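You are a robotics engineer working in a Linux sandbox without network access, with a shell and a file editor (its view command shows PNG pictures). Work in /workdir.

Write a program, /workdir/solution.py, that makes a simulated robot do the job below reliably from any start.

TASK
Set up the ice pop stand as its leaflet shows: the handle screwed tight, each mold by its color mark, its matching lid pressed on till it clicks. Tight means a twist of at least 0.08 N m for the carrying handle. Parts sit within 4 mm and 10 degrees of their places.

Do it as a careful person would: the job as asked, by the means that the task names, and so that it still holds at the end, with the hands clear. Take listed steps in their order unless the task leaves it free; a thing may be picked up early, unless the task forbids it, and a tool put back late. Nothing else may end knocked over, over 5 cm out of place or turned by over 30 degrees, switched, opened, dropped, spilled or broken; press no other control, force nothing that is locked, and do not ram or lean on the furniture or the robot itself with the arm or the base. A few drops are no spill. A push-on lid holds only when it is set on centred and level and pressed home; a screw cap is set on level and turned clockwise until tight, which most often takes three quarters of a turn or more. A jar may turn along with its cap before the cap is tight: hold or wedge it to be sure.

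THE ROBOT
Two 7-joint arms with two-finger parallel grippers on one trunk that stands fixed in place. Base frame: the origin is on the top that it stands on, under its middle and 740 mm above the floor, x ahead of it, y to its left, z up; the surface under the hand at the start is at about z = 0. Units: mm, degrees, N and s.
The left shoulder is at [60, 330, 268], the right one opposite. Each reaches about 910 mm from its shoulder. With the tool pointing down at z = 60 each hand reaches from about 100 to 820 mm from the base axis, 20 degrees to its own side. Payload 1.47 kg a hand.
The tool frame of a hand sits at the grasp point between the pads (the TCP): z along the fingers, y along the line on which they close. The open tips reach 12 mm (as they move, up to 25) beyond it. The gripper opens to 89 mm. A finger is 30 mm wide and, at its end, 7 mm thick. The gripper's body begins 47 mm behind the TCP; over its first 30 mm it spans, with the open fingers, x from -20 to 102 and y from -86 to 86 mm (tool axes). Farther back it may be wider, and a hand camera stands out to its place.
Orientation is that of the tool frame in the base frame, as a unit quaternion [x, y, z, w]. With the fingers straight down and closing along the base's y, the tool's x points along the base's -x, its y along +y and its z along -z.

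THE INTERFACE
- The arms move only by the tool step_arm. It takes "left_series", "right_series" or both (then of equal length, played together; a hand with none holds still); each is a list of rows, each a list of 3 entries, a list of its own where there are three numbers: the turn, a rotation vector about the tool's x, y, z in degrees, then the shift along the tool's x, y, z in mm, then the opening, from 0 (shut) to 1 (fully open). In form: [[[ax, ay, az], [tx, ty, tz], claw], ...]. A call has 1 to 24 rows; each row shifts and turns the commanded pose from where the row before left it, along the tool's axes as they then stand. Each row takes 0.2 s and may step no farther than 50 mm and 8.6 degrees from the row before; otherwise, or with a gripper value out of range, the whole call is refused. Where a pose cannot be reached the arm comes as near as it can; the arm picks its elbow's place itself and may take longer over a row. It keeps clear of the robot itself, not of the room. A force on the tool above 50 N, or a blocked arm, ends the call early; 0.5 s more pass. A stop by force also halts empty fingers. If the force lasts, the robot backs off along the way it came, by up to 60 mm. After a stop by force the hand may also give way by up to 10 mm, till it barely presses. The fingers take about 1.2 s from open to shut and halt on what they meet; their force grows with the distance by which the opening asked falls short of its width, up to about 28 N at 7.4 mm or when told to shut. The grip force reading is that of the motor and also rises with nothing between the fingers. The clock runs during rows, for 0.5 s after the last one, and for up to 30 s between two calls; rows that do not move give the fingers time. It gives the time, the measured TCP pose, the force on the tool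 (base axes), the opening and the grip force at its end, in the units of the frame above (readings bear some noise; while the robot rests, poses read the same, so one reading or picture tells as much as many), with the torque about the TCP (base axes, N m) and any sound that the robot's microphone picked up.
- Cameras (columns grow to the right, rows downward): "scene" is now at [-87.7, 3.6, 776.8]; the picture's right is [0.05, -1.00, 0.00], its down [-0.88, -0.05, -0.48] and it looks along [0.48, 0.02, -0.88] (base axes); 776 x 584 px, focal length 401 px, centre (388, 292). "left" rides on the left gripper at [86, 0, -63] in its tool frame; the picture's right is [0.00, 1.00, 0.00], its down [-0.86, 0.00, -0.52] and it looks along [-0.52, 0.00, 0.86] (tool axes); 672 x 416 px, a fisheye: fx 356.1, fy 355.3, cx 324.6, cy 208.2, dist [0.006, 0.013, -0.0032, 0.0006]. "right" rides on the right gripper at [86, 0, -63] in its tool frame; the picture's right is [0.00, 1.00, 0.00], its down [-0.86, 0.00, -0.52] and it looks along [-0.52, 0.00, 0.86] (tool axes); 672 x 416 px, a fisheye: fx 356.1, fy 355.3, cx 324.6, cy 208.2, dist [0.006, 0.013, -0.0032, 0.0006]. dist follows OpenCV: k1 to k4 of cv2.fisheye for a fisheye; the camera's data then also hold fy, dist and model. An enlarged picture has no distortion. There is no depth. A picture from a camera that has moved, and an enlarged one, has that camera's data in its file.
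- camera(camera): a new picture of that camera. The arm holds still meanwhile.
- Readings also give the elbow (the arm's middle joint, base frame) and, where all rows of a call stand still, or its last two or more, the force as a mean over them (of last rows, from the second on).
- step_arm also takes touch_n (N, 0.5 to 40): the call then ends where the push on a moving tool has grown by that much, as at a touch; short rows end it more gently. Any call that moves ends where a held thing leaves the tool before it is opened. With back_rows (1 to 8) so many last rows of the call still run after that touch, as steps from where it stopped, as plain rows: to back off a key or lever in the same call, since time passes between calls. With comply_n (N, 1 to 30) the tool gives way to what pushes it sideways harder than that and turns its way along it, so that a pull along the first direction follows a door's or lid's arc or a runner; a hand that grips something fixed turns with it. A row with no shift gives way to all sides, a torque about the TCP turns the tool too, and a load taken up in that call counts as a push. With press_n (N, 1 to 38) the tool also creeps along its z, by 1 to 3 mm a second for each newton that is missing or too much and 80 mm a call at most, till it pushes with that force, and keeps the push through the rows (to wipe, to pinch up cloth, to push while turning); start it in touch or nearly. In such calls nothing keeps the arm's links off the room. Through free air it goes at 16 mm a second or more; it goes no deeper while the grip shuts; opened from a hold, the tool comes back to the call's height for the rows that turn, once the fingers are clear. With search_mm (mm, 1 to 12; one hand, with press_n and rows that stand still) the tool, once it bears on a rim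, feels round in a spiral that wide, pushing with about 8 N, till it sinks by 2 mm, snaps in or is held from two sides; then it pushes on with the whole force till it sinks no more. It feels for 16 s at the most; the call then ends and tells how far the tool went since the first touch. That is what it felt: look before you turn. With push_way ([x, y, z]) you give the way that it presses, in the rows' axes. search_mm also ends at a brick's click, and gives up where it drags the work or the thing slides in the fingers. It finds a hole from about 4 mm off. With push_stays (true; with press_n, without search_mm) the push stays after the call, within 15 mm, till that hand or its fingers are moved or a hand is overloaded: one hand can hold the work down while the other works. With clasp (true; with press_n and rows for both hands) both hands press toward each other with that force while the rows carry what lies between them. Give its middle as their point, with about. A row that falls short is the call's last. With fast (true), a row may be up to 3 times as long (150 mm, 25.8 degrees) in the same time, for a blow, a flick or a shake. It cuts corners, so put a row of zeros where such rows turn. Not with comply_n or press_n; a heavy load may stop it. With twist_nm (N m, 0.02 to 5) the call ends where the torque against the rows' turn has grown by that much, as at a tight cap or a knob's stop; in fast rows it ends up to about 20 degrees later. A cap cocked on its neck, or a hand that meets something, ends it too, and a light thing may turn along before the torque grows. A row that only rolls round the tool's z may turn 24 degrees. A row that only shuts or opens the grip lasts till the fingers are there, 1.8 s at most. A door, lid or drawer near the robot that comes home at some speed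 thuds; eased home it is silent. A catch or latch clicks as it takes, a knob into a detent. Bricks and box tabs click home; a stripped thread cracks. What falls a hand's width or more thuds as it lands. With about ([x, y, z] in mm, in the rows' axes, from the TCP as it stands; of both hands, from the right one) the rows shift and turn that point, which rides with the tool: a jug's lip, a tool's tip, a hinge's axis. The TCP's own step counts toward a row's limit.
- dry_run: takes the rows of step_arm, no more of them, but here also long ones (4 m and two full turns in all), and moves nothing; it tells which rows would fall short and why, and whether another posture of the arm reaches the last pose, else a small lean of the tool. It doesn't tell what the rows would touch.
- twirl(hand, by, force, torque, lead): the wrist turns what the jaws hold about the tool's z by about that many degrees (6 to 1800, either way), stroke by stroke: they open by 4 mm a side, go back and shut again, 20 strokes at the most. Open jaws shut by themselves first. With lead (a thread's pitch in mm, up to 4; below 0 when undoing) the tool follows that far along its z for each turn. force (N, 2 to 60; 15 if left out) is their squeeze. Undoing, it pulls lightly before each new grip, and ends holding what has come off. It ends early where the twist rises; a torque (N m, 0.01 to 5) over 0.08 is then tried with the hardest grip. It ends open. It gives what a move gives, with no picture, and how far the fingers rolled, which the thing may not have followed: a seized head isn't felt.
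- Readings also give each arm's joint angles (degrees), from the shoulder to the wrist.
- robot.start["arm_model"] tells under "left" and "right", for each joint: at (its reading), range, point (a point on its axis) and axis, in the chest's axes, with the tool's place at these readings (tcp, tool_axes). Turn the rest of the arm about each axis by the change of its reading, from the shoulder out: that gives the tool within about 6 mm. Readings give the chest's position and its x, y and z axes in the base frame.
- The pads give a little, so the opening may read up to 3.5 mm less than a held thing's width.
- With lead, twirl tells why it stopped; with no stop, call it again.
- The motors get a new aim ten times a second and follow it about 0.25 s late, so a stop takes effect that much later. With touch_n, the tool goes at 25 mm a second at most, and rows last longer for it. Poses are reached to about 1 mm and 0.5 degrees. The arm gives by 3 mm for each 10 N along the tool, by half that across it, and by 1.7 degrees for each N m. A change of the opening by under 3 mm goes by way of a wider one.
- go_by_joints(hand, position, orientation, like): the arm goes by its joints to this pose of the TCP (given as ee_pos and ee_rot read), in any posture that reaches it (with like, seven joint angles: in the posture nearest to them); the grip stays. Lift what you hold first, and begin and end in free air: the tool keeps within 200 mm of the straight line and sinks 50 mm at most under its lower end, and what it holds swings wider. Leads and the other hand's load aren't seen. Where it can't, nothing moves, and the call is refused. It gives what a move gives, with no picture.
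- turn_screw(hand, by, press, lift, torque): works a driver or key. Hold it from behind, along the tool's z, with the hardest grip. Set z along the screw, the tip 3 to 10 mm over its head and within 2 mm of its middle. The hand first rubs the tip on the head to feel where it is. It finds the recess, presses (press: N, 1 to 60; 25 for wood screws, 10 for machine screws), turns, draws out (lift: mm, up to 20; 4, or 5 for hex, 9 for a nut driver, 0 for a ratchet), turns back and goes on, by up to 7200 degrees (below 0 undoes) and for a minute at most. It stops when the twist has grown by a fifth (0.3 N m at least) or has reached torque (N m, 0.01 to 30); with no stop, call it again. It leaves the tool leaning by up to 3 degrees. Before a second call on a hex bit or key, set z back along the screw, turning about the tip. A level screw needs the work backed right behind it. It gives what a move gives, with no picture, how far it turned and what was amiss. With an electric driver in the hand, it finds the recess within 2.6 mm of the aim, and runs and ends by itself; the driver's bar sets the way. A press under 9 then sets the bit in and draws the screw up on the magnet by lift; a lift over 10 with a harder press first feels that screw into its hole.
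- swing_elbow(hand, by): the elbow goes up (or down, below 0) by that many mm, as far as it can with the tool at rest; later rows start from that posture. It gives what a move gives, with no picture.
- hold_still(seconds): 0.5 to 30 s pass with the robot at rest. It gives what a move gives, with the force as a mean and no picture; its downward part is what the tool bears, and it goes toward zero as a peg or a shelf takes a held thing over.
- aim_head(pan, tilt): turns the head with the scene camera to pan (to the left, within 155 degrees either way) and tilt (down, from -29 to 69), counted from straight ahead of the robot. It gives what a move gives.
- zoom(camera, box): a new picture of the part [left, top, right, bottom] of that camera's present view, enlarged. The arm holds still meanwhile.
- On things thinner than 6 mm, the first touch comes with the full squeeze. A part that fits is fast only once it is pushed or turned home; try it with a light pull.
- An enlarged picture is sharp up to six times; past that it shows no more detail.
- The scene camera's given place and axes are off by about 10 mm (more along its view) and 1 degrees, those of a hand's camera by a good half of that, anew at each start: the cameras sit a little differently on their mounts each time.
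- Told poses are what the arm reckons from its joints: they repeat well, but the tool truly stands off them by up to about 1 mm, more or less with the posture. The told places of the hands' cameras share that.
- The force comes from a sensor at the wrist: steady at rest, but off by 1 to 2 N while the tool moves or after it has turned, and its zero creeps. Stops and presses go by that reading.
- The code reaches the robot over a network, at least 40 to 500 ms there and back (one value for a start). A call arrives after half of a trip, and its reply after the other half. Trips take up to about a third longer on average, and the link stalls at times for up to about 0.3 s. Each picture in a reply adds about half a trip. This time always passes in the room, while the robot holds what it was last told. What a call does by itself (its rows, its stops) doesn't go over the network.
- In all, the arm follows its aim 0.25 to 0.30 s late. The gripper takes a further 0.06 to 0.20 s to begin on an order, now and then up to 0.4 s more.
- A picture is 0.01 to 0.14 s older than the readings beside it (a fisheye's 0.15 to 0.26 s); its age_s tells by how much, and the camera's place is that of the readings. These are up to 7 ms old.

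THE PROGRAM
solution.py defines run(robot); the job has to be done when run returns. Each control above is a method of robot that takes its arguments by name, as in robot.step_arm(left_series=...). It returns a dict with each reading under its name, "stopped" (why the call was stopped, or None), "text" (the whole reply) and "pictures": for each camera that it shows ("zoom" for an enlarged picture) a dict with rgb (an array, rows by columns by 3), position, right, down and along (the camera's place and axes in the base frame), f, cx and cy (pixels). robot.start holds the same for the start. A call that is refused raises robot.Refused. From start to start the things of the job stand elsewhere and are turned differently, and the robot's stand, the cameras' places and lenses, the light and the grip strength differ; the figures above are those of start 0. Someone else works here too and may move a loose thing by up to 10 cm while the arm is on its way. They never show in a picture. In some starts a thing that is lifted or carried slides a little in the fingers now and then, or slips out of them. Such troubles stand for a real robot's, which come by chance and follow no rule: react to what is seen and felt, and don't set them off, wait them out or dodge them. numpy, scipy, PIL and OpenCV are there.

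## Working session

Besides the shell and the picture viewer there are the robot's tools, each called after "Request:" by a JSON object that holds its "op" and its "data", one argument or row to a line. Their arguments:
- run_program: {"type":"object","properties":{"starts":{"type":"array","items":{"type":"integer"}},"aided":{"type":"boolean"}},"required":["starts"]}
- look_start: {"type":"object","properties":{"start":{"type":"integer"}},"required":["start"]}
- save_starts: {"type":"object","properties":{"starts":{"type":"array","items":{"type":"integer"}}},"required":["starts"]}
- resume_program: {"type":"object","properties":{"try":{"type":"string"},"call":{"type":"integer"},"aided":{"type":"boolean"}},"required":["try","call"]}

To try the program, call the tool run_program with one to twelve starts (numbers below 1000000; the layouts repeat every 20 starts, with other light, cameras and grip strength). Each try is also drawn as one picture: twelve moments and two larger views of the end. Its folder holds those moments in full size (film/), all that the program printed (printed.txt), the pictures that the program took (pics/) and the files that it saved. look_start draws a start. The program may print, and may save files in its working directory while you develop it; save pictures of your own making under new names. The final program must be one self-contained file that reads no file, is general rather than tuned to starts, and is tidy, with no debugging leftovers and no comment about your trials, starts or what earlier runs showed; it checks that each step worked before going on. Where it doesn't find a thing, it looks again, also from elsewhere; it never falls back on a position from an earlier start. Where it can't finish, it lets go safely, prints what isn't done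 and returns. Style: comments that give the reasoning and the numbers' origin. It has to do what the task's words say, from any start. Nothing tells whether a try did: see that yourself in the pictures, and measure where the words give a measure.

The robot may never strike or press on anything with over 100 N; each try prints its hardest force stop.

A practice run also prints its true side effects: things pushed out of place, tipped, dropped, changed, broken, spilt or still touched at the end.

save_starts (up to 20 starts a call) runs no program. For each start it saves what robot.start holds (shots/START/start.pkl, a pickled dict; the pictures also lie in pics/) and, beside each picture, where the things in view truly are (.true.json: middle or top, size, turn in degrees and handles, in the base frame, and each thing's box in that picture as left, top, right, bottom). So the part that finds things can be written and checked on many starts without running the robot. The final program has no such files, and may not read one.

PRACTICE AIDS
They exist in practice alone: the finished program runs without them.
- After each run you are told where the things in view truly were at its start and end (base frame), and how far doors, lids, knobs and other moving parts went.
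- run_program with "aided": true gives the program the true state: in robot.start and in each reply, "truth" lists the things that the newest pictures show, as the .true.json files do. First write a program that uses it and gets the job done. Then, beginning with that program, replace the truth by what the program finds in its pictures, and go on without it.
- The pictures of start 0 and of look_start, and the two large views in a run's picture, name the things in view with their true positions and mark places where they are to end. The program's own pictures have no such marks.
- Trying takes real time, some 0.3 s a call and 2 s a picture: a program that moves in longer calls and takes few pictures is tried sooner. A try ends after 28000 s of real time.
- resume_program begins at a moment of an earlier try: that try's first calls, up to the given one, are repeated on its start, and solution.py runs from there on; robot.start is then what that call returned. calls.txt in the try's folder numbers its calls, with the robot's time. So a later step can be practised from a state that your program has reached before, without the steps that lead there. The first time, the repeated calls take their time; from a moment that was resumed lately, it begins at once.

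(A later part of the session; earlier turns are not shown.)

View /workdir/pics/a.png

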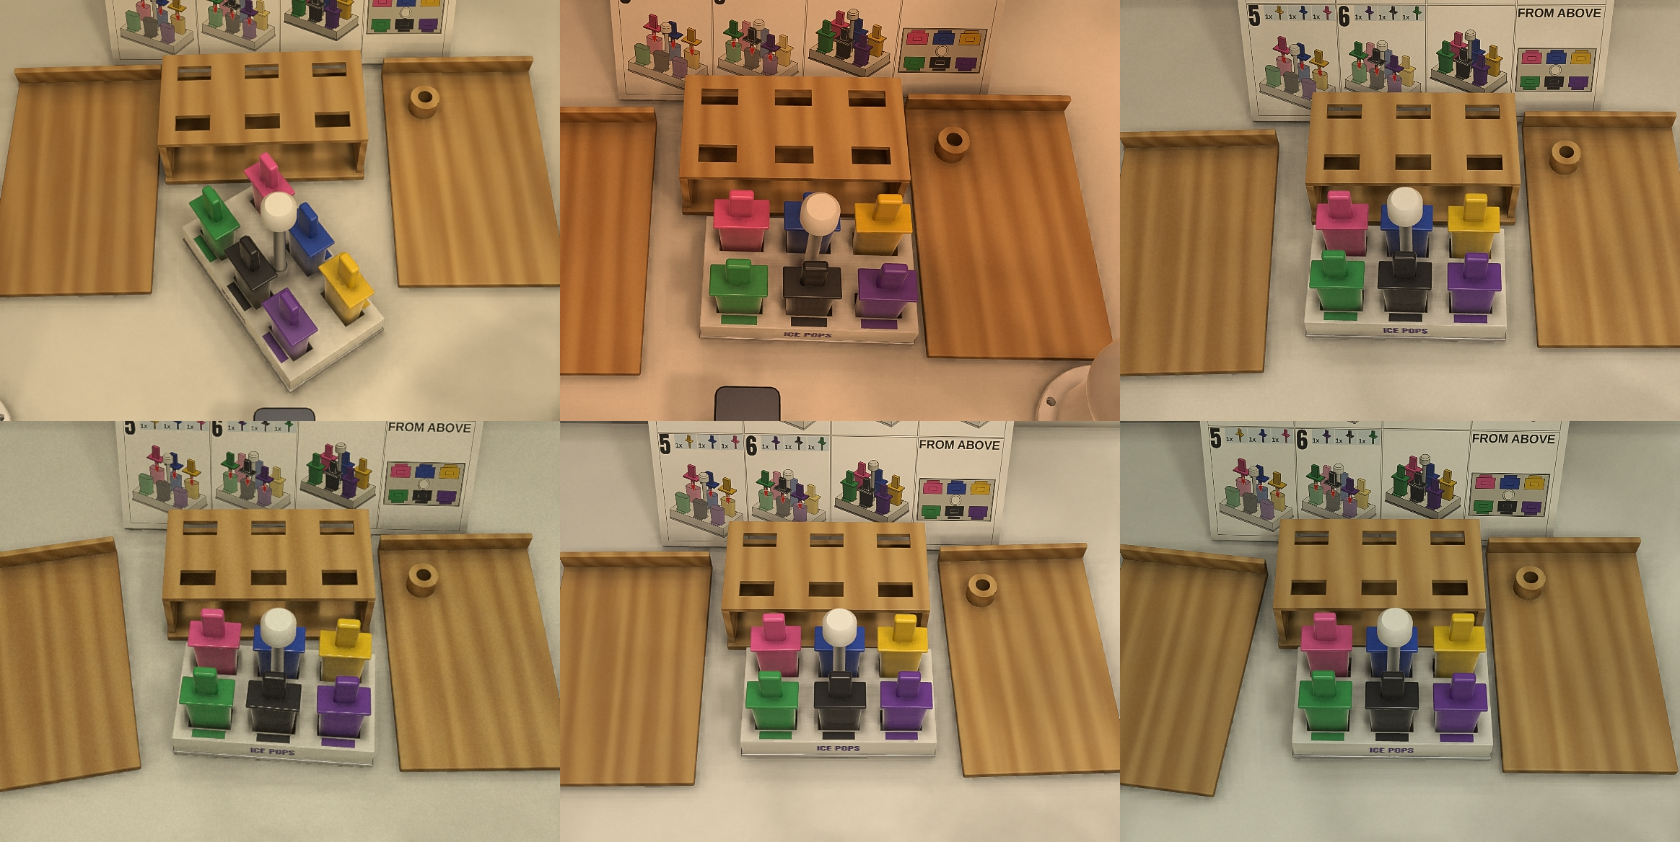

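View /workdir/runs/030_start316/film.png

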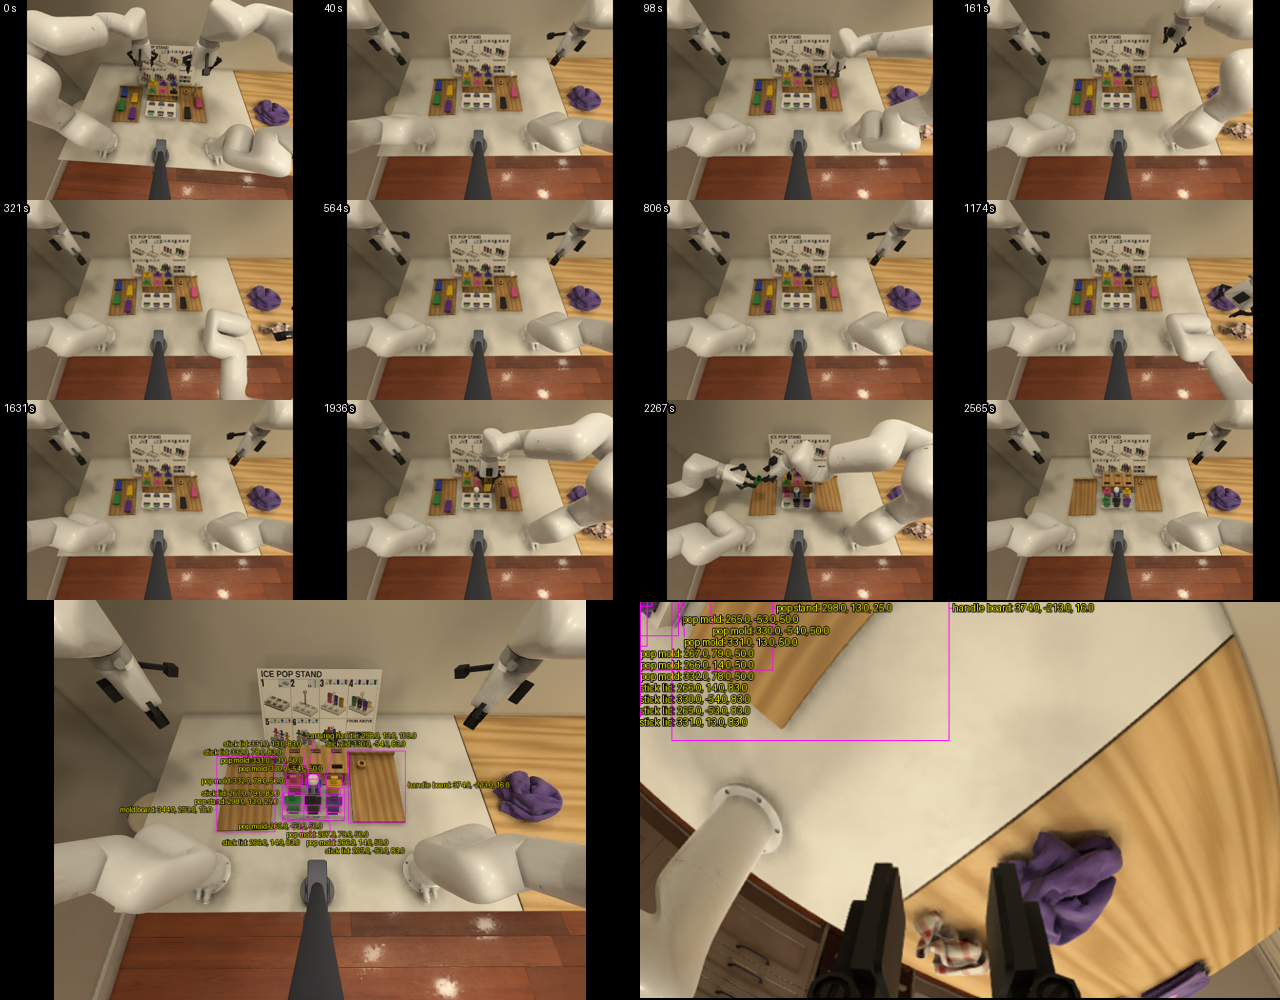

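```bash
cd /workdir; sed -n '36,366p' runs/030_start316/calls.txt | awk 'NR%14==1'; grep -nEi "trial|start [0-9]|debug|todo|truth|earlier run|layout" solution.py; awk 'length>120' solution.py | wc -l
```

```text
36 95.3 s step_arm
50 121.6 s zoom
64 193.4 s zoom
78 271.2 s step_arm
92 357.0 s step_arm
106 415.8 s zoom
120 523.0 s step_arm
134 575.3 s zoom
148 653.7 s zoom
162 728.1 s step_arm
176 813.4 s step_arm
190 903.2 s zoom
204 988.8 s zoom
218 1053.1 s zoom
232 1109.4 s step_arm
246 1204.0 s step_arm
260 1292.7 s step_arm
274 1375.7 s step_arm
288 1432.2 s zoom
302 1537.9 s step_arm
316 1596.0 s zoom
330 1684.4 s zoom
344 1765.8 s step_arm
358 1790.2 s step_arm
0
```

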